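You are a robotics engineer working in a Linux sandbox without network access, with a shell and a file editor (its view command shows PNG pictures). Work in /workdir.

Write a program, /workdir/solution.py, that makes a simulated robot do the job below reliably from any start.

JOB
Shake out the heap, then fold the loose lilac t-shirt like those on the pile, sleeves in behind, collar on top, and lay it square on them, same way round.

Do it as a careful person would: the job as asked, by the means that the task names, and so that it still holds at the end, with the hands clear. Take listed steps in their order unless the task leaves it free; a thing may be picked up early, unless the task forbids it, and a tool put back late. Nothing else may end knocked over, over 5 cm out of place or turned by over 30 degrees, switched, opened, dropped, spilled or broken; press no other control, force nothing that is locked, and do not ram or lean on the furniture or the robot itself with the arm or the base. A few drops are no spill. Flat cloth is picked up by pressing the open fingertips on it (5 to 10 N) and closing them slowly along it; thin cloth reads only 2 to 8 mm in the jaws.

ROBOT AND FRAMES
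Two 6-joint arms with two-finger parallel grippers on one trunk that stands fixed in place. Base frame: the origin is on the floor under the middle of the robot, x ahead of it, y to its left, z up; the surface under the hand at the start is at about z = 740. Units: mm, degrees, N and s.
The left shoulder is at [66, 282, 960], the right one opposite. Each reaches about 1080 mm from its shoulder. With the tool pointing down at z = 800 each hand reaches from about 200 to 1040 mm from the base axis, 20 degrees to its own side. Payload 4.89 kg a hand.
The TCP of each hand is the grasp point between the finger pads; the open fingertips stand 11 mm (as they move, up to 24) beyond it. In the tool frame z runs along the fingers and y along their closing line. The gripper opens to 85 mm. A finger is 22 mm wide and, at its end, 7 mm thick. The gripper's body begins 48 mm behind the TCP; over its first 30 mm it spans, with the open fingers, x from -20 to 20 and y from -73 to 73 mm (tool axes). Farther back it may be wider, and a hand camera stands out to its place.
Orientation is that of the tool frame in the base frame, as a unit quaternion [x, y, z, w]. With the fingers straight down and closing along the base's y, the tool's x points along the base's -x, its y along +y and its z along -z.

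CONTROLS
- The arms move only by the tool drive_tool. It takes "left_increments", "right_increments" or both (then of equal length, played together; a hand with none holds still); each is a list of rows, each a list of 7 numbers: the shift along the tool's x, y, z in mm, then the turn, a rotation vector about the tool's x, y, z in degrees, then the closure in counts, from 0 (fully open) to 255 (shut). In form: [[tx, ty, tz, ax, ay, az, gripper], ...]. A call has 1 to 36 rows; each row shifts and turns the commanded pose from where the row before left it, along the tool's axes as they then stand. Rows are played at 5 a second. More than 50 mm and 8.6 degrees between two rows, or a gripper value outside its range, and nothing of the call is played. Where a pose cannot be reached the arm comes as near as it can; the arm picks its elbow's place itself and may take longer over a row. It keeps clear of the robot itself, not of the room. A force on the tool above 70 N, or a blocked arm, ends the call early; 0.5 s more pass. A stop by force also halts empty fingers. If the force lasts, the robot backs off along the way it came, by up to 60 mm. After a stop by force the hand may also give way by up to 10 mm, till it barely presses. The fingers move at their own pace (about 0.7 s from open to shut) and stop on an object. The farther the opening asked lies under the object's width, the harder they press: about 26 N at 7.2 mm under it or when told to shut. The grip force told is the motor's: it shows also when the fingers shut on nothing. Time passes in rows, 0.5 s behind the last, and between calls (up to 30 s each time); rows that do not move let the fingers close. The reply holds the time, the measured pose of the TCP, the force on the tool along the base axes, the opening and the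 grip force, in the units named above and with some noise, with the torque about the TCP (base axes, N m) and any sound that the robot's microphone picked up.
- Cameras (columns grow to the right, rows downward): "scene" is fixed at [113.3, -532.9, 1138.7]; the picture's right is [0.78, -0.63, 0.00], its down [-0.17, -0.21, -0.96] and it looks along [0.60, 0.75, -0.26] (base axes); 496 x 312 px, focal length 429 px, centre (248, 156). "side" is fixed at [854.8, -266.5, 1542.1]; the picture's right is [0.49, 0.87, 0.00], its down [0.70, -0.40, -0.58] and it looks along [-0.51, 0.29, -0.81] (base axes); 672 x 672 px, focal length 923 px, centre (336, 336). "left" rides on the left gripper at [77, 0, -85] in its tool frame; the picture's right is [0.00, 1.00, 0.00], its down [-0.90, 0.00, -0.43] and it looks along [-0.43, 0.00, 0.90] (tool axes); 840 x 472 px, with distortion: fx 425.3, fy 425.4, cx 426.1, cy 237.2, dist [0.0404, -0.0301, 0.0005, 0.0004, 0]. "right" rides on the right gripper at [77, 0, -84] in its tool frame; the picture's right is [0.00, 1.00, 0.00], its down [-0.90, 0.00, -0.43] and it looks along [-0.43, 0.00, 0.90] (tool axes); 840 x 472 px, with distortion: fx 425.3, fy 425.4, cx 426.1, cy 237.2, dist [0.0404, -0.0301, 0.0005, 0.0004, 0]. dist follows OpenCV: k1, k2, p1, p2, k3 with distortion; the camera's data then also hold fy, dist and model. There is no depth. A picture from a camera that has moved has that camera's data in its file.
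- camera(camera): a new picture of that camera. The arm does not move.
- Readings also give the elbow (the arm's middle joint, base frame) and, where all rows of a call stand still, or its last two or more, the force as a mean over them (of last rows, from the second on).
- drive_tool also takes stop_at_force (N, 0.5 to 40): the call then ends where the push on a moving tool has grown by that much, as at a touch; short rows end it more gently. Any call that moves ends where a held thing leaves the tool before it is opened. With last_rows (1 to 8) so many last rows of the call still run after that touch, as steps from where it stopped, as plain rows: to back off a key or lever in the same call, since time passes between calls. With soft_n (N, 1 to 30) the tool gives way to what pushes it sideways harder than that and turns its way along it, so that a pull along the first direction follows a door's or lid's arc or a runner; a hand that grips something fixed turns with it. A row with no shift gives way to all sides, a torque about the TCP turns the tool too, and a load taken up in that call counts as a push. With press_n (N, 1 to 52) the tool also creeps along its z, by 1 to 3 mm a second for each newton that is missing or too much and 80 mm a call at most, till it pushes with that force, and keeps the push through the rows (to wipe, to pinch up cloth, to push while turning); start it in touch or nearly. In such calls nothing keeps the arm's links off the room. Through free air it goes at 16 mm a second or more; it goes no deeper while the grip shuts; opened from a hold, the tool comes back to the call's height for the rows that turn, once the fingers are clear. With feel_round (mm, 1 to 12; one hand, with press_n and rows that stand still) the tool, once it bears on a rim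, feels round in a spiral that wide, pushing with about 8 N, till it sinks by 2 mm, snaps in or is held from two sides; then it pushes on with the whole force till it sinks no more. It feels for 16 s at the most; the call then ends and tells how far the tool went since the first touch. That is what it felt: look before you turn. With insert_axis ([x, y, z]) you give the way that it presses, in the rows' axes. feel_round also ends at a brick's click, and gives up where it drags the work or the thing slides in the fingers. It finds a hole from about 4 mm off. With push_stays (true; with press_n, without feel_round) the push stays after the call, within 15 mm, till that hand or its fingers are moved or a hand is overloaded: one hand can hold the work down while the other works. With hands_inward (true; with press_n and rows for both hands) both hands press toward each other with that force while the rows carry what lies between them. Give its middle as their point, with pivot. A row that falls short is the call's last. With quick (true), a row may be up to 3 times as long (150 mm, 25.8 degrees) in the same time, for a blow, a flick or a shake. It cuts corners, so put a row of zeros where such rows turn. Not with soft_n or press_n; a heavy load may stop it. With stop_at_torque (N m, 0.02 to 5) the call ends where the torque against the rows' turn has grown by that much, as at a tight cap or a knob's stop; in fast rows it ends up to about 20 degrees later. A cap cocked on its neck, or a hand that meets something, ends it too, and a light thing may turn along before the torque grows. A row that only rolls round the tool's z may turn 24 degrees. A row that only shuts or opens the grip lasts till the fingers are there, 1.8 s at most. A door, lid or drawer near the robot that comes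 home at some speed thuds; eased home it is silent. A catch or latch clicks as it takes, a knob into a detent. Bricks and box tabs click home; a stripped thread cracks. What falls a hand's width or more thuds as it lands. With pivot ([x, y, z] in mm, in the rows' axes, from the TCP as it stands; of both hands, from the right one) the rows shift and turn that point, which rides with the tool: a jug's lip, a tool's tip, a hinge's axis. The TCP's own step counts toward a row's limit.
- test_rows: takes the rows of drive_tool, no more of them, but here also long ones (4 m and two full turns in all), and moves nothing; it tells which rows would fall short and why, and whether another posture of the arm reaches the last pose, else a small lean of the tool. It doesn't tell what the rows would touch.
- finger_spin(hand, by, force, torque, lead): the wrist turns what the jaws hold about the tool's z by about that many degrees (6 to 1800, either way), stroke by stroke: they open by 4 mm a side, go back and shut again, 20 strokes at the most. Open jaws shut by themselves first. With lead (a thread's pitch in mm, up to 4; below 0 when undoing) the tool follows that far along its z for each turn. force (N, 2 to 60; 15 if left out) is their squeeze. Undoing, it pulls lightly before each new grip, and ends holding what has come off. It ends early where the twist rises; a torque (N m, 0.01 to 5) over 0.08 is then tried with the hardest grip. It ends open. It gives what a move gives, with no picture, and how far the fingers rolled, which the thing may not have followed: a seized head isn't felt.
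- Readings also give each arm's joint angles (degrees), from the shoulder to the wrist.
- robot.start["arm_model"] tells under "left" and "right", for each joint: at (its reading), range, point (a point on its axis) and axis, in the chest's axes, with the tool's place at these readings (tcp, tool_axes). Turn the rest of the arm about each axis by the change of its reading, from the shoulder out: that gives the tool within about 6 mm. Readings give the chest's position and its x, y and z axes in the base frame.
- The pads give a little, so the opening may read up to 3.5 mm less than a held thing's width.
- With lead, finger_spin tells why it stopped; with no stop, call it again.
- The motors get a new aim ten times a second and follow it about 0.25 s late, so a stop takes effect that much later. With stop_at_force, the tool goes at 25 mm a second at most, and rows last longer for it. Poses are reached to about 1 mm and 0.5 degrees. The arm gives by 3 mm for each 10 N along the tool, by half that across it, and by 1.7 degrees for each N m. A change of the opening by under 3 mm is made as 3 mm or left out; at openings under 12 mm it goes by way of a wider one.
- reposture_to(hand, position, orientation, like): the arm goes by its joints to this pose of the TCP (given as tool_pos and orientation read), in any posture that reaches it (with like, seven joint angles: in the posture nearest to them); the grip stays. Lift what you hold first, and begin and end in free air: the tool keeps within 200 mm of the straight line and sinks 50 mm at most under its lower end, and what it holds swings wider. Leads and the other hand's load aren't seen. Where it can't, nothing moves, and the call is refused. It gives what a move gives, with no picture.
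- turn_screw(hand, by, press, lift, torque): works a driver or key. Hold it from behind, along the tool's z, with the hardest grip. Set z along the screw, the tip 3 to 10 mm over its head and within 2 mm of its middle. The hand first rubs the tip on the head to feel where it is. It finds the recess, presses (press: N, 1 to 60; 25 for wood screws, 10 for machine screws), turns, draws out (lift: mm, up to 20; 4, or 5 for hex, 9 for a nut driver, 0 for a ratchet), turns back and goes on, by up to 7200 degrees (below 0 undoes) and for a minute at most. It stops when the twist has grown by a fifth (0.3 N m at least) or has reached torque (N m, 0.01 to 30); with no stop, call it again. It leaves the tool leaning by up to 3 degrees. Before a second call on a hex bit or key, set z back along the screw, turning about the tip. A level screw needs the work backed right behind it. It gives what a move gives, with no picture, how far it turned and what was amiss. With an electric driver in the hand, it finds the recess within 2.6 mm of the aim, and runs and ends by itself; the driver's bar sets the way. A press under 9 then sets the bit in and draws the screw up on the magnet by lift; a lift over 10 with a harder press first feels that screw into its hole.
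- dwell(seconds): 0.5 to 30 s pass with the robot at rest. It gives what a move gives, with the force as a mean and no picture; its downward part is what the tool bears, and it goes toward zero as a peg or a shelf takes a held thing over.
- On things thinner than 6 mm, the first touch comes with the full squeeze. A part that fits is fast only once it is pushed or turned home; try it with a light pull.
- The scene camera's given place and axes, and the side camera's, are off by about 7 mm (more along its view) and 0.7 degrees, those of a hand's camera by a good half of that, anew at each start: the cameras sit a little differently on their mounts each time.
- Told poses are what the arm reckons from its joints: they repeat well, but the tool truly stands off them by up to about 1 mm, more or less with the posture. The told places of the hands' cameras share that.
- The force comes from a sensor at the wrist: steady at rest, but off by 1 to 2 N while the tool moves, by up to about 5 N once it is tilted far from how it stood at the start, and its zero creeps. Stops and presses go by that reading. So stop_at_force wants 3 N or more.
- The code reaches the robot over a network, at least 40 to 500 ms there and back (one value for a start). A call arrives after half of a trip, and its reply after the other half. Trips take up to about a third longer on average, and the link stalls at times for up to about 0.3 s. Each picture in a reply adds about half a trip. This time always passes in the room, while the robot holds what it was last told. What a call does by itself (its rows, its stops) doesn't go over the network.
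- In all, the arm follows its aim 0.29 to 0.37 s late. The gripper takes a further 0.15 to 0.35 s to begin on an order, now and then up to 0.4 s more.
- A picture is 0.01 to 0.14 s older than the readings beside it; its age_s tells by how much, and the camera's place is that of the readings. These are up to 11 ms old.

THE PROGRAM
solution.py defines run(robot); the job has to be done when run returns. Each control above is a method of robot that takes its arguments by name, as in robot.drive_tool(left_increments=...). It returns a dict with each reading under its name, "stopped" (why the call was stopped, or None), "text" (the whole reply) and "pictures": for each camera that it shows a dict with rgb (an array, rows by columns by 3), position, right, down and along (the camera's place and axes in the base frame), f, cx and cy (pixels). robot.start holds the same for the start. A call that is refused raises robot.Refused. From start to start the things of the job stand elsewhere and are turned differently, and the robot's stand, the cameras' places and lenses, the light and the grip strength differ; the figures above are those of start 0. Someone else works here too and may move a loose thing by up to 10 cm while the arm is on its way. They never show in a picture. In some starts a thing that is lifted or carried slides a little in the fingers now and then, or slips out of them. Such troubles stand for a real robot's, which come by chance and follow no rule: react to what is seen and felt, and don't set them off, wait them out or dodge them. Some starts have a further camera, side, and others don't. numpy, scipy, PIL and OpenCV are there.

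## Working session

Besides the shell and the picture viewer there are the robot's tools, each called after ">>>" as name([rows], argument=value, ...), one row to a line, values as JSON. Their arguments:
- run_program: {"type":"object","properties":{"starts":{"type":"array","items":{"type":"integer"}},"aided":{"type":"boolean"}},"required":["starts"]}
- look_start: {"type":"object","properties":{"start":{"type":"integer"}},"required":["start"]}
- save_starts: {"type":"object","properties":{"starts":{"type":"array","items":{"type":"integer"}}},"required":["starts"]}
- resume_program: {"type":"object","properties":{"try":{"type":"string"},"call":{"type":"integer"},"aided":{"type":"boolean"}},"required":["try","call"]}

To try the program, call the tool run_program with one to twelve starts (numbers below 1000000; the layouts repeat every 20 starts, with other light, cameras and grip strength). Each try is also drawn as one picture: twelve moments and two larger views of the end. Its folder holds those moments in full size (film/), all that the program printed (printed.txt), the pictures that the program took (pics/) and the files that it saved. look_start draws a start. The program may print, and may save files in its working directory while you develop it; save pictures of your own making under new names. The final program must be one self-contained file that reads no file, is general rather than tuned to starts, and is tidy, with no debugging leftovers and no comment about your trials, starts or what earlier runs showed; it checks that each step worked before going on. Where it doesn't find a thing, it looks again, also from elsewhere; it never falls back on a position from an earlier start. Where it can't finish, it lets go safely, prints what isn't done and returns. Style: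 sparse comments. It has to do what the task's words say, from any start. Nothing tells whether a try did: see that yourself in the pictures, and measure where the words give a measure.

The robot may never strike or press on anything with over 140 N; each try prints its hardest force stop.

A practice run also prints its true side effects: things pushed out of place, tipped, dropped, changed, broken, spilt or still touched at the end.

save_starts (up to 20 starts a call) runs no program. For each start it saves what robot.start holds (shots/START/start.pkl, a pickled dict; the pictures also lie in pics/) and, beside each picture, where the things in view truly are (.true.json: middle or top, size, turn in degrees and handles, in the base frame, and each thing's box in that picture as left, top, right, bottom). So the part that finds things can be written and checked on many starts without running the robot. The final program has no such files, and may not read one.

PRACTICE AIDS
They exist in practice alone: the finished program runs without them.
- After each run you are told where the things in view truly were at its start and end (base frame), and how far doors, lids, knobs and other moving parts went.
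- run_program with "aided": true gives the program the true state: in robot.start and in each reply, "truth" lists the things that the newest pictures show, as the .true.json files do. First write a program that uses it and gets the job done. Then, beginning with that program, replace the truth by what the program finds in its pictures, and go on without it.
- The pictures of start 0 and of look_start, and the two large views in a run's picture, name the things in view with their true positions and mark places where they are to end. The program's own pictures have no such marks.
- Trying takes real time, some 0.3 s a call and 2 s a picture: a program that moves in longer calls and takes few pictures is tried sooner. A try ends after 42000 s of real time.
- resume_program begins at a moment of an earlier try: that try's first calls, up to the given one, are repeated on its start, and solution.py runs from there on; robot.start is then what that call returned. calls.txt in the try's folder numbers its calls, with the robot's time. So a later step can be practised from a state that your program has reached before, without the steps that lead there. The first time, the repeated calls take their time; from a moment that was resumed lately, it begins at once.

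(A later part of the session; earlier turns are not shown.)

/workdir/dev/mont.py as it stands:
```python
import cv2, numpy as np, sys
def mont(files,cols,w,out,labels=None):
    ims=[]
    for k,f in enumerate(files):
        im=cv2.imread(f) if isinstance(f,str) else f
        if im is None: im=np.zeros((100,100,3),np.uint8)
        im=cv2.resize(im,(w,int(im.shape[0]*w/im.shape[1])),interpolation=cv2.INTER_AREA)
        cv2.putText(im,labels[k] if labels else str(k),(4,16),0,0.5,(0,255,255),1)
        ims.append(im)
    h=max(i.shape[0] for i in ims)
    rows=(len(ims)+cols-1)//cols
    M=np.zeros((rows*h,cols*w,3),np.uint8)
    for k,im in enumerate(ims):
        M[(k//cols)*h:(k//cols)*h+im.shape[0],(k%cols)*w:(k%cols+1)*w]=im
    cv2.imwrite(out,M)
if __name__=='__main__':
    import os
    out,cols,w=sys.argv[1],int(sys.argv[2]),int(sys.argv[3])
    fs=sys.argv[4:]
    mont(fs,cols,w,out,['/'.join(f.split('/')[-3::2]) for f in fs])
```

>>> run_program(starts=[0,5,9,13,12,7], aided=true)

```text
start 0: the simulator could not run this start; take another

start 5: the program ran to its end; ended at 257 s after 117 calls; force stops 0; side effects: none; picture: runs/013_start5/film.png
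truly, at the start (base frame, mm): lilac t-shirt middle [500.0, 52.0, 784.0], its own corners (two of the hem, then the upper outer ends) [[406.0, 44.0, 744.0], [510.0, 71.0, 742.0], [419.0, -73.0, 752.0], [431.0, 112.0, 741.0]], the middle of its top edge [609.0, 21.0, 745.0], 12% lying open; folded lilac t-shirt middle [484.0, 405.0, 769.0], turned -85.0 degrees; folded lilac t-shirt middle [499.0, 415.0, 749.0], turned -88.0 degrees
truly, at the end (base frame, mm): lilac t-shirt middle [496.0, 412.0, 790.0], its own corners (two of the hem, then the upper outer ends) [[596.0, 592.0, 748.0], [614.0, 324.0, 785.0], [583.0, 332.0, 786.0], [576.0, 575.0, 782.0]], the middle of its top edge [679.0, 382.0, 768.0], 34% lying open; folded lilac t-shirt middle [484.0, 405.0, 769.0], turned -85.0 degrees; folded lilac t-shirt middle [499.0, 415.0, 749.0], turned -88.0 degrees
9. 144.] [ -81. -209. -296. -274. -251. -221. -220. -216. -213. -209. -208. -210.]
78 t176 r8489 shift right [6. 8.]
79 t176 r8492 shift left [2. 0.]
81 t182 r8653 pressed {r:0.3 l:1} | l [ 395. -387. 748.] gap 42.4 grip 1 F [-0.9 -0.7 5.3] r [ 928. -281. 748.] gap 41.6 grip 0 F [-1.3 0.4 0.8]
82 t184 r8784 pressed {r:0.3 l:1} | l [ 395. -388. 748.] gap 42.4 grip 1 F [-1.2 -0.3 5.5] r [ 929. -282. 747.] gap 42.0 grip 0 F [-2.4 0.7 4.6]
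83 t186 r8886 pinched | l [ 396. -387. 750.] gap 2.4 grip 30 F [ 0.9 -0.6 6.8] r [ 929. -281. 748.] gap 3.2 grip 30 F [-1.8 1.1 6. ]
89 t196 r9309 survey | truth [[935, -19, 760], [942, -196, 767], [380, -213, 755], [369, -70, 757]] neck [283.0, -116.0, 742.0] open 0.54 top 779.0
89 t196 r9309 strip left 62 6.15 [-62. 140. 137. 137. 137. 139. 141. 142. 144. 146. 148. 148.] [ -86. -128. -134. -137. -139. -141. -143. -143. -144. -144. -140. -132.]
91 t201 r9320 shift left [-4. 6.]
92 t201 r9324 shift right [0. 6.]
94 t206 r9454 pressed {l:-0.1 r:0} | l [299. 7. 741.] gap 48.4 grip 1 F [-0.9 0.8 5. ] r [ 307. -220. 741.] gap 48.8 grip 0 F [-0.6 0.1 5.5]
95 t209 r9754 pinched | l [299. 6. 744.] gap 5.2 grip 30 F [0.4 0.1 5.8] r [ 307. -219. 744.] gap 4.4 grip 30 F [0.7 1.5 5.5]
97 t212 r9994 across 671 29.3 450 491 | l [ 351. 9. 1118.] gap 4.8 grip 29 F [-0.2 -0.4 -0.7] r [ 357. -219. 1118.] gap 4.0 grip 30 F [-0.5 0.6 -0.7]
103 t224 r10771 survey | truth [[743, -34, 749], [753, -196, 743], [658, -214, 750], [654, -25, 749]] neck [796.0, -108.0, 743.0] open 0.29 top 790.0
103 t224 r10771 packet 352 24.8 {l:[356.8 124. ] r:[ 310.8 -126. ]} [ 85. 143. 147. 149. 149. 149. 137. 97.] [ -93. -141. -147. -149. -149. -149. -145. -107.] 0.106
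105 t229 r10784 shift left [-2. 10.]
106 t229 r10787 shift right [2. 4.]
108 t235 r11154 pressed {l:0 r:-0.4} | l [467. 17. 745.] gap 46.4 grip 0 F [-0.9 0.7 4.3] r [ 470. -224. 746.] gap 46.0 grip 1 F [-1.3 0. 4.3]
109 t237 r11350 pinched | l [467. 16. 746.] gap 2.0 grip 30 F [-1.3 0.6 7.2] r [ 470. -225. 750.] gap 6.4 grip 30 F [ 0.3 -1.5 12.7]
110 t244 r11796 hanging 0 | l [ 653. 543. 1135.] gap 1.6 grip 31 F [-0.3 -0.4 -0.3] r [ 670. 301. 1132.] gap 5.6 grip 30 F [-1.7 -0.8 0.5]
112 t249 r12072 scene
116 t255 r12357 inspect | truth [[596, 592, 748], [614, 324, 785], [583, 332, 786], [576, 575, 782]] neck [679.0, 382.0, 768.0] open 0.34 top 819.0 corners [[319.0, 522.0, 785.0], [327.0, 255.0, 795.0], [647.0, 246.0, 791.0], [630.0, 618.0, 777.0]] centre [496.0, 412.0, 790.0]
116 t255 r12357 scene

start 9: the simulator could not run this start; take another

start 13: the program ran to its end; ended at 302 s after 152 calls; force stops 0; side effects: none; picture: runs/013_start13/film.png
truly, at the start (base frame, mm): lilac t-shirt middle [500.0, 52.0, 784.0], its own corners (two of the hem, then the upper outer ends) [[406.0, 44.0, 744.0], [510.0, 71.0, 742.0], [419.0, -73.0, 752.0], [431.0, 112.0, 741.0]], the middle of its top edge [609.0, 21.0, 745.0], 12% lying open; folded lilac t-shirt middle [513.0, 499.0, 769.0], turned -90.0 degrees; folded lilac t-shirt middle [530.0, 503.0, 749.0], turned -92.0 degrees
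truly, at the end (base frame, mm): lilac t-shirt middle [539.0, 520.0, 796.0], its own corners (two of the hem, then the upper outer ends) [[647.0, 577.0, 782.0], [693.0, 416.0, 779.0], [547.0, 422.0, 801.0], [544.0, 605.0, 790.0]], the middle of its top edge [645.0, 549.0, 781.0], 24% lying open; folded lilac t-shirt middle [513.0, 499.0, 769.0], turned -90.0 degrees; folded lilac t-shirt middle [530.0, 503.0, 749.0], turned -92.0 degrees
 363. -177. 1099.] gap 5.3 grip 16 F [ 0.6 0.7 -1.1]
125 t249 r11302 survey | truth [[752, 20, 755], [758, -171, 754], [667, -163, 755], [637, 47, 753]] neck [775.0, -7.0, 742.0] open 0.29 top 786.0
125 t249 r11302 packet 348 10.5 {l:[330.6 131.5] r:[ 310.3 -130.5]} [145. 148. 147. 148. 150. 153. 158. 3.] [ -67. -146. -147. -149. -152. -153. -154. -91.] 0.0957
127 t254 r11314 shift left [0. 2.]
128 t254 r11316 shift right [4. 2.]
130 t258 r11573 pressed {l:-0.5 r:0.4} | l [737. 73. 741.] gap 67.6 grip 3 F [-2.3 -0.1 7.1] r [ 728. -191. 738.] gap 66.5 grip 1 F [ 0.5 -0.3 2.2]
131 t261 r11764 pressed {l:-0.5 r:0.4} | l [737. 73. 740.] gap 68.0 grip 4 F [-2.6 -0.6 7.9] r [ 728. -191. 736.] gap 67.6 grip 3 F [-1.3 -0.3 8.5]
132 t265 r12057 pinched | l [739. 73. 748.] gap 9.1 grip 24 F [-0.2 0.4 9.9] r [ 729. -191. 744.] gap 6.8 grip 20 F [-0.9 0. 8.4]
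134 t267 r12252 lifted left 302 134 44.2 230 0
135 t267 r12292 lifted right 285 -130 42.1 195 0
135 t267 r12292 scene
   STOP 137 stopped in row 21 (left hand): the arm was blocked (arm near the other arm); the commanded pose is now the measured one
   TEXT 137 left hand out of reach, approached as far as the arm can: row 21 (row 21: the arm would meet the other arm; short by 11.0 mm and 0.0 degrees)
   TEXT 137 right hand out of reach, approached as far as the arm can: row 21 (row 21: the arm would meet the other arm; short by 11.0 mm and 0.0 degrees)
   STOP 138 stopped in row 13 (left hand): the arm was blocked (arm near the other arm); the commanded pose is now the measured one
139 t277 r12755 hanging {l:[260 134] r:[245 -130]} [-14. 2.] 0 | l [ 332. 617. 1082.] gap 8.7 grip 23 F [-0.5 0.4 -2.2] r [ 316. 353. 1082.] gap 6.8 grip 20 F [-0.3 -0.5 -0.2]
   TEXT 141 left hand out of reach, approached as far as the arm can: row 2 (row 2: the arm would meet the other arm; short by 5.0 mm and 0.0 degrees)
142 t283 r13027 scene
146 t289 r13191 inspect | truth [[632, 575, 801], [623, 388, 808], [498, 413, 788], [509, 602, 792]] neck [629.0, 550.0, 788.0] open 0.27 top 834.0 corners [[346.0, 645.0, 786.0], [351.0, 354.0, 802.0], [617.0, 349.0, 793.0], [635.0, 659.0, 803.0]] centre [487.0, 516.0, 795.0]
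146 t289 r13191 scene
151 t301 r13452 inspect | truth [[647, 577, 782], [693, 416, 779], [547, 422, 801], [544, 605, 790]] neck [645.0, 549.0, 781.0] open 0.24 top 844.0 corners [[385.0, 633.0, 795.0], [467.0, 353.0, 809.0], [694.0, 390.0, 804.0], [698.0, 649.0, 760.0]] centre [539.0, 520.0, 796.0]
151 t301 r13452 scene

start 12: the program ran to its end; ended at 264 s after 114 calls; force stops 0; side effects: none; picture: runs/013_start12/film.png
truly, at the start (base frame, mm): lilac t-shirt middle [566.0, 57.0, 784.0], its own corners (two of the hem, then the upper outer ends) [[660.0, 65.0, 744.0], [556.0, 39.0, 742.0], [647.0, 183.0, 752.0], [635.0, -2.0, 741.0]], the middle of its top edge [457.0, 89.0, 745.0], 12% lying open; folded lilac t-shirt middle [652.0, 387.0, 769.0], turned -89.0 degrees; folded lilac t-shirt middle [669.0, 392.0, 749.0], turned -92.0 degrees
truly, at the end (base frame, mm): lilac t-shirt middle [716.0, -48.0, 746.0], its own corners (two of the hem, then the upper outer ends) [[899.0, 110.0, 757.0], [918.0, -332.0, 757.0], [478.0, -287.0, 772.0], [612.0, 217.0, 753.0]], the middle of its top edge [426.0, 23.0, 742.0], 75% lying open
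 [-1.4 0.4 5.9]
77 t179 r9156 taut 432 0.45
78 t181 r9216 taut 464 0.75
79 t182 r9266 taut 496 3.3
80 t185 r9361 hem hold 470 | truth [[877, -391, 742], [821, 83, 742], [416, 131, 759], [408, -522, 747]] neck [480.0, -159.0, 746.0] open 0.72 top 779.0
85 t198 r9899 survey | truth [[980, -330, 742], [986, 155, 742], [412, 177, 741], [420, -319, 741]] neck [318.0, -80.0, 742.0] open 0.93 top 760.0
85 t198 r9899 flat [307.7 -85.9] -0.227 678 0.104 [ 83. 221. 307. 284. 260. 242. 240. 241. 241. 241. 239. 241.] [ -75. -193. -295. -282. -266. -242. -242. -239. -239. -241. -241. -247.]
85 t198 r9899 corners [(304 -154 132) (418 -378 110) (986 -334 89) (984 148 97) (425 219 105) (302 -13 133)] 1
87 t203 r9907 shift left [0. 2.]
88 t203 r9909 shift right [0. 2.]
90 t207 r10075 pressed {l:-1.6 r:0.7} | l [972. 135. 742.] gap 46.8 grip 2 F [-0.8 0.6 5. ] r [ 975. -316. 741.] gap 46.4 grip 1 F [-1.1 -0.2 4.9]
91 t209 r10251 pinched | l [973. 133. 745.] gap 4.4 grip 31 F [ 0.1 -2.9 7.2] r [ 974. -315. 743.] gap 3.2 grip 31 F [-0.2 3. 5.8]
   TEXT 95 right hand out of reach, approached as far as the arm can: row 4 (row 4: the arm would meet the other arm; short by 21.0 mm and 0.0 degrees)
   TEXT 96 right hand out of reach, approached as far as the arm can: row 2 (row 2: the arm would meet the other arm; short by 3.0 mm and 0.0 degrees)
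99 t226 r11450 survey | truth [[424, 71, 745], [797, 122, 763], [832, -194, 741], [364, -223, 741]] neck [573.0, -95.0, 743.0] open 0.56 top 794.0
101 t229 r11459 shift left [0. 2.]
102 t229 r11461 shift right [0. 2.]
104 t234 r11583 pressed {l:-0.4 r:2} | l [386. 107. 739.] gap 46.4 grip 1 F [0.7 0.9 5.6] r [820. 162. 745.] gap 46.0 grip 0 F [-1.4 0. 5.6]
105 t239 r11970 pinched | l [386. 106. 742.] gap 4.0 grip 11 F [ 0.8 -0.7 6. ] r [819. 163. 748.] gap 6.4 grip 5 F [-1.5 0.1 6.1]
107 t246 r12305 taut 432 0.3
108 t247 r12395 taut 464 2
109 t250 r12504 hem hold 438 | truth [[424, 71, 745], [797, 122, 763], [832, -194, 741], [364, -223, 741]] neck [573.0, -95.0, 743.0] open 0.56 top 794.0
114 t264 r12886 survey | truth [[899, 110, 757], [918, -332, 757], [478, -287, 772], [612, 217, 753]] neck [426.0, 23.0, 742.0] open 0.75 top 786.0
114 t264 r12886 flat [401.9 -20.4] -6.24 592 0.0199 [-21. 152. 203. 252. 262. 247. 223. 232. 234. 233. 183.] [ -37. -210. -286. -275. -247. -226. -230. -233. -233. -234. -248.]
114 t264 r12886 corners [(469 -312 115) (943 -339 107) (1009 132 112) (713 198 125) (643 233 98) (425 91 120) (392 -49 129)] 0
QUIT

start 7: the program ran to its end; ended at 248 s after 113 calls; force stops 0; side effects: none; picture: runs/013_start7/film.png
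truly, at the start (base frame, mm): lilac t-shirt middle [566.0, 57.0, 784.0], its own corners (two of the hem, then the upper outer ends) [[660.0, 65.0, 744.0], [556.0, 39.0, 742.0], [647.0, 183.0, 752.0], [635.0, -2.0, 741.0]], the middle of its top edge [457.0, 89.0, 745.0], 12% lying open; folded lilac t-shirt middle [581.0, 535.0, 769.0], turned -88.0 degrees; folded lilac t-shirt middle [597.0, 542.0, 749.0], turned -90.0 degrees
truly, at the end (base frame, mm): lilac t-shirt middle [694.0, -32.0, 745.0], its own corners (two of the hem, then the upper outer ends) [[961.0, 181.0, 758.0], [956.0, -223.0, 753.0], [499.0, -281.0, 754.0], [489.0, 227.0, 754.0]], the middle of its top edge [389.0, -52.0, 742.0], 84% lying open
.9 grip 27 F [-0.1 0.6 6.7]
76 t168 r8793 taut 432 0.1
77 t169 r8856 taut 464 1.4
78 t170 r8917 taut 496 5.1
79 t174 r9050 hem hold 470 | truth [[885, -319, 742], [848, 158, 742], [383, 280, 744], [411, -410, 746]] neck [489.0, -53.0, 746.0] open 0.72 top 770.0
84 t186 r9420 survey | truth [[983, -272, 742], [990, 214, 742], [414, 243, 741], [436, -283, 741]] neck [322.0, -19.0, 742.0] open 0.91 top 766.0
84 t186 r9420 flat [315.8 -27.2] 0.227 676 0.101 [ 84. 226. 310. 284. 257. 239. 237. 239. 240. 240. 240. 240.] [ -66. -188. -298. -288. -275. -239. -239. -237. -238. -240. -240. -250.]
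84 t186 r9420 corners [(314 -84 135) (434 -322 109) (992 -272 91) (986 211 95) (433 281 99) (310 47 134)] 1
86 t189 r9428 shift left [-2. 2.]
87 t189 r9431 shift right [-8. 4.]
89 t194 r9538 pressed {l:0.9 r:2.2} | l [975. 199. 741.] gap 46.5 grip 1 F [-0.7 -1.6 5.2] r [ 974. -253. 742.] gap 46.5 grip 1 F [-1.4 -0.4 5.3]
90 t196 r9693 pinched | l [974. 198. 743.] gap 3.2 grip 28 F [-0.6 -3.7 6.7] r [ 973. -251. 745.] gap 2.8 grip 28 F [0.7 4.4 6.2]
   TEXT 94 right hand out of reach, approached as far as the arm can: row 4 (row 4: the arm would meet the other arm; short by 21.0 mm and 0.0 degrees)
   TEXT 95 right hand out of reach, approached as far as the arm can: row 2 (row 2: the arm would meet the other arm; short by 9.0 mm and 0.0 degrees)
98 t212 r10557 survey | truth [[388, 60, 773], [756, 64, 748], [839, -176, 741], [343, -201, 741]] neck [581.0, -113.0, 742.0] open 0.51 top 789.0
100 t217 r10570 shift left [0. 2.]
101 t217 r10573 shift right [ 2. -2.]
103 t222 r10846 pressed {l:-0.2 r:0.4} | l [368. 85. 741.] gap 46.7 grip 1 F [ 0. -0.2 5.4] r [779. 93. 741.] gap 46.5 grip 1 F [-1.1 0.3 5.6]
104 t224 r11147 pinched | l [368. 85. 745.] gap 4.8 grip 28 F [ 1.3 -1.1 6.6] r [780. 93. 743.] gap 4.4 grip 28 F [ 0.4 -0.6 5.3]
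106 t230 r11517 taut 432 0.7
107 t231 r11585 taut 464 4.75
108 t234 r11779 hem hold 438 | truth [[388, 60, 773], [756, 64, 748], [839, -176, 741], [343, -201, 741]] neck [581.0, -113.0, 742.0] open 0.51 top 789.0
113 t248 r12256 survey | truth [[961, 181, 758], [956, -223, 753], [499, -281, 754], [489, 227, 754]] neck [389.0, -52.0, 742.0] open 0.84 top 780.0
113 t248 r12256 flat [380.4 -50.5] 2.69 621 0.018 [ 78. 201. 296. 292. 265. 238. 239. 238. 237. 237. 242.] [ -87. -222. -298. -279. -260. -241. -240. -238. -237. -236. -233.]
113 t248 r12256 corners [(379 -129 131) (509 -341 113) (1009 -240 116) (1010 221 80) (497 261 109) (374 20 134)] 1
QUIT
```

```bash
cd /workdir/runs; for s in 0 9; do echo "== $s"; cut -c1-260 013_start$s/printed.txt; done; echo == 5; head -62 013_start5/printed.txt | cut -c1-250 | grep -v shift
```

```text
== 0
key 9085 {'longer': 6, 'grip_opening': 85, 'grip_inset': 42, 'press_open': 3, 'repinch': 8}
6 t4 r15 survey | truth [[406, 44, 744], [510, 71, 742], [419, -73, 752], [431, 112, 741]] neck [609.0, 21.0, 745.0] open 0.12 top 884.0
6 t4 r15 corners [(402 38 118) (430 -88 104) (585 -37 112) (649 114 112) (579 173 123) (407 123 137)] 0
6 t4 r15 tip [432. -90.]
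9 t10 r174 pressed {r:-0.1} | r [445. -69. 739.] gap 56.4 grip 0 F [-1. 1.6 2.3]
10 t12 r344 pressed {r:-0.1} | r [446. -68. 738.] gap 56.8 grip 2 F [-1.8 0.1 8. ]
11 t17 r822 pinched | r [445. -68. 743.] gap 7.2 grip 11 F [0. 2.4 7.2]
15 t30 r1828 trail [623.1 -85.6] 758 | truth [[628, -88, 742], [588, -294, 765], [513, -545, 1055], [514, -263, 741]] neck [528.0, -537.0, 759.0] open 0.2 top 1076.0
18 t37 r2552 pressed {l:-0.8} | l [ 622. -107. 740.] gap 46.8 grip 1 F [0.6 0.2 6.2] r [ 530. -538. 1050.] gap 6.8 grip 10 F [-0.3 1.2 0.1]
19 t40 r2839 pinched | l [ 622. -108. 743.] gap 4.4 grip 15 F [ 0.6 -0.2 6.1] r [ 530. -538. 1050.] gap 6.8 grip 10 F [-0.4 1.2 0.3]
21 t46 r3369 taut 700 -0.4
22 t47 r3496 taut 732 -2.22e-16
23 t49 r3621 taut 764 1.25
24 t50 r3690 taut 790 2.9
30 t64 r4635 survey | truth [[353, 220, 746], [588, -73, 741], [343, -545, 755], [725, -47, 741]] neck [605.0, -390.0, 742.0] open 0.61 top 777.0
30 t64 r4635 corners [(353 -558 61) (560 -452 129) (668 -345 123) (728 -26 117) (641 5 137) (354 245 78) (301 -418 125)] 0
32 t68 r4645 shift left [ 4. -4.]
33 t68 r4647 shift right [0. 0.]
35 t72 r4803 pressed {l:-1.2 r:0.2} | l [717. -42. 740.] gap 46.8 grip 2 F [-1.6 0.4 7.5] r [ 351. -540. 739.] gap 46.4 grip 0 F [-0.1 1.6 0.1]
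36 t74 r4891 pressed {l:-1.2 r:0.2} | l [717. -42. 740.] gap 46.8 grip 1 F [ 0.3 -0.5 5.5] r [ 351. -540. 738.] gap 46.4 grip 1 F [-0.9 2.1 6.9]
   STOP 37 stopped in row 1 (right hand): the force on the tool passed its limit at 70 N (the readings are from after the stop); the commanded pose is now the measured one
38 t77 r5116 pinched | l [718. -42. 743.] gap 4.0 grip 26 F [-0.2 1. 2.7] r [ 351. -540. 741.] gap 3.6 grip 26 F [0. 1.5 0.5]
40 t82 r5389 taut 623 0.2
41 t84 r5469 taut 655 0.95
42 t85 r5516 taut 687 1.2
43 t86 r5580 taut 719 3.8
49 t100 r6252 survey | truth [[822, 125, 753], [834, -338, 744], [334, -477, 762], [361, 202, 754]] neck [436.0, -147.0, 751.0] open 0.76 top 777.0
49 t100 r6252 corners [(324 -481 87) (438 -423 115) (833 -331 100) (838 120 84) (434 160 115) (351 225 68)] 1
51 t104 r6262 shift left [ 4. -4.]
52 t104 r6264 shift right [ 4. -6.]
54 t109 r6390 pressed {l:0.2 r:0} | l [825. 105. 740.] gap 46.4 grip 1 F [0.4 0.6 5.6] r [ 821. -325. 740.] gap 46.4 grip 1 F [0.1 1.2 6.2]
55 t111 r6478 pinched | l [825. 104. 743.] gap 2.4 grip 25 F [1. 0.8 5.3] r [ 822. -324. 743.] gap 2.4 grip 25 F [0.1 0.7 6.7]
57 t116 r6668 taut 432 1.35
58 t118 r6723 taut 464 1.5
59 t119 r6756 taut 496 5.05
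60 t122 r6847 hem hold 470 | truth [[822, 125, 753], [834, -338, 744], [334, -477, 762], [361, 202, 754]] neck [436.0, -147.0, 751.0] open 0.76 top 777.0
65 t135 r7288 survey | truth [[926, 214, 742], [920, -268, 757], [378, -352, 765], [375, 205, 746]] neck [269.0, -52.0, 742.0] open 0.93 top 778.0
65 t135 r7288 flat [256.7 -42.6] 0.928 670 0.0136 [ 66. 207. 294. 279. 260. 239. 238. 237. 238. 237. 238. 247.] [ -94. -221. -318. -315. -294. -237. -238. -237. -238. -237. -238. -233.]
67 t139 r7300 shift left [ 4. -2.]
68 t139 r7302 shift right [6. 2.]
70 t143 r7402 pressed {l:0.6 r:0} | l [906. 197. 746.] gap 42.4 grip 1 F [ 0. -0.2 5.1] r [369. 237. 749.] gap 42.0 grip 1 F [-1.4 -0.7 5. ]
71 t145 r7559 pinched | l [907. 196. 748.] gap 3.6 grip 26 F [ 0.9 -1.3 7. ] r [370. 237. 751.] gap 3.2 grip 26 F [ 1.3 -0.4 7.7]
77 t154 r8015 survey | truth [[930, 52, 759], [934, -242, 759], [395, -350, 765], [385, 92, 755]] neck [272.0, -46.0, 742.0] open 0.74 top 777.0
77 t154 r8015 half 20 [131.9 133.5] [ 76. 147. 152. 151. 150. 153. 154. 155. 154. 153. 150. 149.] [ -88. -213. -294. -311. -288. -223. -220. -219. -216. -215. -214. -213.]
79 t158 r8022 shift right [ 4. -2.]
80 t158 r8024 shift left [ 8. -10.]
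82 t163 r8148 pressed {r:0 l:-0.7} | l [ 381. -319. 747.] gap 42.4 grip 0 F [0.8 1.1 4.9] r [ 911. -236. 747.] gap 42.0 grip 0 F [-1.6 0.8 2.4]
83 t165 r8247 pressed {r:0 l:-0.7} | l [ 382. -320. 746.] gap 42.4 grip 0 F [1. 0.6 4.2] r [ 912. -236. 747.] gap 42.4 grip 1 F [-1.7 0.9 5.1]
84 t168 r8415 pinched | l [ 382. -320. 748.] gap 2.0 grip 26 F [3.1 0.9 7. ] r [ 912. -235. 749.] gap 2.8 grip 26 F [-1.3 2.4 7.3]
90 t179 r8999 survey | truth [[934, 36, 761], [926, -141, 761], [375, -117, 765], [390, 91, 755]] neck [275.0, -46.0, 742.0] open 0.56 top 775.0
90 t179 r8999 strip left 140 4.52 [-70. 137. 144. 141. 142. 145. 146. 147. 148. 149. 148. 146.] [ -94. -135. -138. -141. -144. -147. -148. -147. -148. -147. -143. -132.]
92 t182 r9007 shift left [ 2. -4.]
93 t182 r9010 shift right [ 2. -2.]
95 t186 r9136 pressed {l:-0.8 r:-0.1} | l [298. 78. 742.] gap 48.8 grip 1 F [ 0.6 -0.2 4.9] r [ 293. -151. 742.] gap 48.4 grip 0 F [-0.3 0.7 5.4]
96 t189 r9313 pinched | l [298. 78. 745.] gap 3.6 grip 26 F [-0.6 -0.8 5.5] r [ 293. -151. 745.] gap 4.0 grip 26 F [0.7 2.6 6.2]
98 t192 r9503 across 674 32.6 474 513 | l [ 338. 79. 1117.] gap 3.6 grip 26 F [ 0.4 0.5 -0.9] r [ 353. -149. 1117.] gap 3.6 grip 25 F [-0.3 1.9 -1.4]
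104 t202 r10104 survey | truth [[745, 45, 749], [728, -158, 760], [666, -127, 758], [678, 68, 753]] neck [801.0, -31.0, 742.0] open 0.3 top 789.0
104 t202 r10104 packet 348 12.5 {l:[343.4 128.2] r:[ 351.2 -127.7]} [ 60. 150. 152. 152. 152. 152. 144. 122.] [ -94. -150. -152. -152. -152. -152. -138. -142.] 0.12
106 t206 r10116 shift left [4. 0.]
107 t206 r10119 shift right [ 8. -6.]
109 t211 r10411 pressed {l:0.2 r:-0.2} | l [739. 112. 733.] gap 85.6 grip 0 F [-1.4 0.2 8.4] r [ 762. -148. 735.] gap 85.6 grip 1 F [-1.3 2.7 7.1]
== 9
key 8763 {'longer': 6, 'grip_kind': 'fold', 'grip_opening': 52, 'press_open': 3, 'flip_sweep': 0}
6 t5 r17 survey | truth [[406, 45, 744], [510, 71, 742], [419, -73, 752], [431, 112, 741]] neck [609.0, 21.0, 745.0] open 0.12 top 884.0
6 t5 r17 corners [(428 -92 102) (581 -42 111) (645 107 112) (575 167 123) (404 117 135) (400 34 117)] 0
6 t5 r17 tip [434. -90.]
9 t11 r168 pressed {r:0.5} | r [445. -69. 739.] gap 56.4 grip 0 F [ 0. -0.2 1. ]
10 t13 r324 pressed {r:0.5} | r [446. -69. 738.] gap 56.4 grip 1 F [-1.1 -1. 7.3]
11 t16 r537 pinched | r [445. -69. 742.] gap 6.0 grip 24 F [-0.6 1.5 5.5]
15 t28 r1529 trail [ 625. -112.4] 732 | truth [[620, -111, 742], [508, -345, 759], [510, -544, 1055], [517, -322, 741]] neck [472.0, -472.0, 782.0] open 0.19 top 1079.0
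18 t33 r1953 pressed {l:0.1} | l [ 628. -134. 740.] gap 46.4 grip 1 F [-0.4 0.4 5.8] r [ 524. -538. 1050.] gap 6.0 grip 23 F [ 0.1 0.4 -0.1]
== 5
key 7746 {'longer': 6, 'grip_kind': 'fold', 'grip_opening': 46}
6 t5 r20 survey | truth [[406, 44, 744], [510, 71, 742], [419, -73, 752], [431, 112, 741]] neck [609.0, 21.0, 745.0] open 0.12 top 884.0
6 t5 r20 corners [(408 34 119) (434 -91 102) (589 -42 112) (655 111 112) (586 168 123) (413 120 136)] 0
6 t5 r20 tip [434. -92.]
9 t13 r268 pressed {r:0.3} | r [448. -72. 739.] gap 56.4 grip 0 F [ 0. -0.1 1.2]
10 t15 r414 pressed {r:0.3} | r [448. -72. 738.] gap 56.8 grip 2 F [-1.2 -0.7 6.6]
11 t18 r571 pinched | r [448. -72. 743.] gap 6.4 grip 18 F [-0.3 1.1 5.7]
15 t32 r1701 trail [ 605.5 -109.3] 730 | truth [[627, -113, 742], [597, -295, 763], [516, -539, 1043], [540, -251, 741]] neck [487.0, -503.0, 774.0] open 0.2 top 1076.0
18 t39 r2377 pressed {l:-0.1} | l [ 610. -130. 739.] gap 46.8 grip 1 F [-0.3 0.3 6.8] r [ 533. -537. 1049.] gap 6.0 grip 18 F [-0.5 0. -0.4]
19 t42 r2700 pinched | l [ 611. -130. 742.] gap 4.0 grip 30 F [0.9 0.2 5.7] r [ 533. -537. 1049.] gap 6.0 grip 18 F [-0.4 0. -0.6]
21 t48 r3315 taut 672 0.35
22 t50 r3494 taut 704 0.55
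23 t52 r3635 taut 736 0.8
24 t53 r3753 taut 768 2.05
30 t68 r4787 survey | truth [[356, 201, 742], [583, -94, 742], [338, -572, 752], [731, -80, 741]] neck [603.0, -420.0, 742.0] open 0.6 top 778.0
30 t68 r4787 corners [(348 -589 50) (565 -486 126) (674 -381 128) (742 -65 110) (647 -34 118) (353 207 82) (301 -453 124)] 0
35 t79 r4945 pressed {l:-0.3 r:-0.4} | l [725. -69. 740.] gap 46.8 grip 1 F [-0.8 0.2 6.4] r [ 343. -558. 738.] gap 46.8 grip 1 F [-0.8 1.7 7.7]
36 t85 r5346 pinched | l [725. -69. 742.] gap 4.4 grip 5 F [-0.6 0.8 5.9] r [ 342. -557. 740.] gap 3.6 grip 30 F [0.7 0.3 3.7]
38 t90 r5625 taut 628 2.22e-16
39 t92 r5695 taut 660 0.3
40 t94 r5782 taut 692 1.35
41 t95 r5858 taut 724 3.95
47 t109 r6390 survey | truth [[827, 79, 742], [829, -397, 743], [331, -525, 754], [359, 154, 748]] neck [438.0, -199.0, 759.0] open 0.75 top 775.0
47 t109 r6390 corners [(327 -531 70) (426 -478 124) (833 -397 101) (836 66 93) (438 107 107) (354 173 64)] 1
52 t118 r6497 pressed {l:0.8 r:1.3} | l [820. 63. 740.] gap 46.8 grip 2 F [-0.8 0.3 5.8] r [ 820. -376. 740.] gap 46.4 grip 2 F [-1.3 0. 5.8]
53 t120 r6577 pinched | l [820. 62. 742.] gap 2.4 grip 30 F [-1.9 -0.1 7.4] r [ 820. -375. 743.] gap 3.2 grip 30 F [-0.8 -0.1 5.7]
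55 t125 r6768 taut 432 0.35
56 t127 r6839 taut 464 1.4
57 t129 r6932 taut 496 4.05
58 t132 r7087 hem hold 470 | truth [[827, 79, 742], [829, -397, 743], [331, -525, 754], [359, 154, 748]] neck [438.0, -199.0, 759.0] open 0.75 top 775.0
63 t145 r7596 survey | truth [[926, 154, 742], [942, -325, 747], [379, -363, 741], [365, 136, 741]] neck [281.0, -122.0, 742.0] open 0.91 top 769.0
63 t145 r7596 flat [ 270.9 -120.4] 2.39 666 0.019 [-61. 209. 299. 282. 264. 239. 239. 238. 238. 237. 239. 238.] [ -91. -231. -304. -280. -261. -237. -238. -238. -239. -237. -238. -242.]
68 t154 r7744 pressed {l:0.6 r:1.1} | l [897. 133. 747.] gap 41.6 grip 0 F [-1.5 -0.8 1.4] r [376. 182. 749.] gap 42.4 grip 0 F [-1.6 -0.2 3.8]
69 t157 r7846 pressed {l:0.6 r:1.1} | l [898. 133. 746.] gap 42.0 grip 0 F [-1.3 -0.8 3.7] r [376. 183. 749.] gap 42.4 grip 1 F [-1.6 -1.2 5.5]
70 t159 r7945 pinched | l [898. 133. 747.] gap 2.4 grip 30 F [-1.6 -1.2 5.5] r [377. 182. 750.] gap 3.6 grip 30 F [-0.5 -0.9 5.9]
76 t171 r8478 survey | truth [[935, -17, 764], [945, -294, 748], [390, -356, 741], [368, -66, 757]] neck [283.0, -115.0, 742.0] open 0.7 top 779.0
76 t171 r8478 half 23.5 [121.4 127.5] [ 79. 145. 143. 144. 144. 149. 149. 150. 150. 149. 149. 144.] [ -81. -209. -296. -274. -251. -221. -220. -216. -213. -209. -208. -210.]
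81 t182 r8653 pressed {r:0.3 l:1} | l [ 395. -387. 748.] gap 42.4 grip 1 F [-0.9 -0.7 5.3] r [ 928. -281. 748.] gap 41.6 grip 0 F [-1.3 0.4 0.8]
82 t184 r8784 pressed {r:0.3 l:1} | l [ 395. -388. 748.] gap 42.4 grip 1 F [-1.2 -0.3 5.5] r [ 929. -282. 747.] gap 42.0 grip 0 F [-2.4 0.7 4.6]
83 t186 r8886 pinched | l [ 396. -387. 750.] gap 2.4 grip 30 F [ 0.9 -0.6 6.8] r [ 929. -281. 748.] gap 3.2 grip 30 F [-1.8 1.1 6. ]
89 t196 r9309 survey | truth [[935, -19, 760], [942, -196, 767], [380, -213, 755], [369, -70, 757]] neck [283.0, -116.0, 742.0] open 0.54 top 779.0
89 t196 r9309 strip left 62 6.15 [-62. 140. 137. 137. 137. 139. 141. 142. 144. 146. 148. 148.] [ -86. -128. -134. -137. -139. -141. -143. -143. -144. -144. -140. -132.]
94 t206 r9454 pressed {l:-0.1 r:0} | l [299. 7. 741.] gap 48.4 grip 1 F [-0.9 0.8 5. ] r [ 307. -220. 741.] gap 48.8 grip 0 F [-0.6 0.1 5.5]
95 t209 r9754 pinched | l [299. 6. 744.] gap 5.2 grip 30 F [0.4 0.1 5.8] r [ 307. -219. 744.] gap 4.4 grip 30 F [0.7 1.5 5.5]
97 t212 r9994 across 671 29.3 450 491 | l [ 351. 9. 1118.] gap 4.8 grip 29 F [-0.2 -0.4 -0.7] r [ 357. -219. 1118.] gap 4.0 grip 30 F [-0.5 0.6 -0.7]
103 t224 r10771 survey | truth [[743, -34, 749], [753, -196, 743], [658, -214, 750], [654, -25, 749]] neck [796.0, -108.0, 743.0] open 0.29 top 790.0
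103 t224 r10771 packet 352 24.8 {l:[356.8 124. ] r:[ 310.8 -126. ]} [ 85. 143. 147. 149. 149. 149. 137. 97.] [ -93. -141. -147. -149. -149. -149. -145. -107.] 0.106
108 t235 r11154 pressed {l:0 r:-0.4} | l [467. 17. 745.] gap 46.4 grip 0 F [-0.9 0.7 4.3] r [ 470. -224. 746.] gap 46.0 grip 1 F [-1.3 0. 4.3]
109 t237 r11350 pinched | l [467. 16. 746.] gap 2.0 grip 30 F [-1.3 0.6 7.2] r [ 470. -225. 750.] gap 6.4 grip 30 F [ 0.3 -1.5 12.7]
110 t244 r11796 hanging 0 | l [ 653. 543. 1135.] gap 1.6 grip 31 F [-0.3 -0.4 -0.3] r [ 670. 301. 1132.] gap 5.6 grip 30 F [-1.7 -0.8 0.5]
```

```bash
cd /workdir/runs; for s in 5 13; do ls 013_start$s/pics/*.png | tail -16 | xargs -n1 basename | tr '\n' ' '; echo; done
```

```text
100_right.png 102_right.png 103_left.png 114_left.png 115_right.png 117_left.png 118_right.png 124_left.png 130_left.png 131_right.png 134_left.png 135_right.png 141_scene.png 143_scene.png 146_left.png 147_scene.png 
140_right.png 147_left.png 153_left.png 154_right.png 156_left.png 157_right.png 164_left.png 165_right.png 166_scene.png 169_left.png 170_scene.png 173_scene.png 176_left.png 177_scene.png 181_left.png 182_scene.png 
```

```bash
cd /workdir/runs; python3 ../dev/mont.py ../dev/m.png 3 660 013_start5/pics/115_right.png 013_start5/pics/124_left.png 013_start5/pics/131_right.png 013_start5/pics/134_left.png 013_start5/pics/135_right.png 013_start5/pics/141_scene.png 013_start5/pics/143_scene.png 013_start5/pics/146_left.png 013_start5/pics/147_scene.png; python3 ../dev/mont.py ../dev/m_a.png 3 660 013_start13/pics/140_right.png 013_start13/pics/154_right.png 013_start13/pics/156_left.png 013_start13/pics/164_left.png 013_start13/pics/166_scene.png 013_start13/pics/170_scene.png 013_start13/pics/173_scene.png 013_start13/pics/176_left.png 013_start13/pics/181_left.png
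```

```text
(no output)
```

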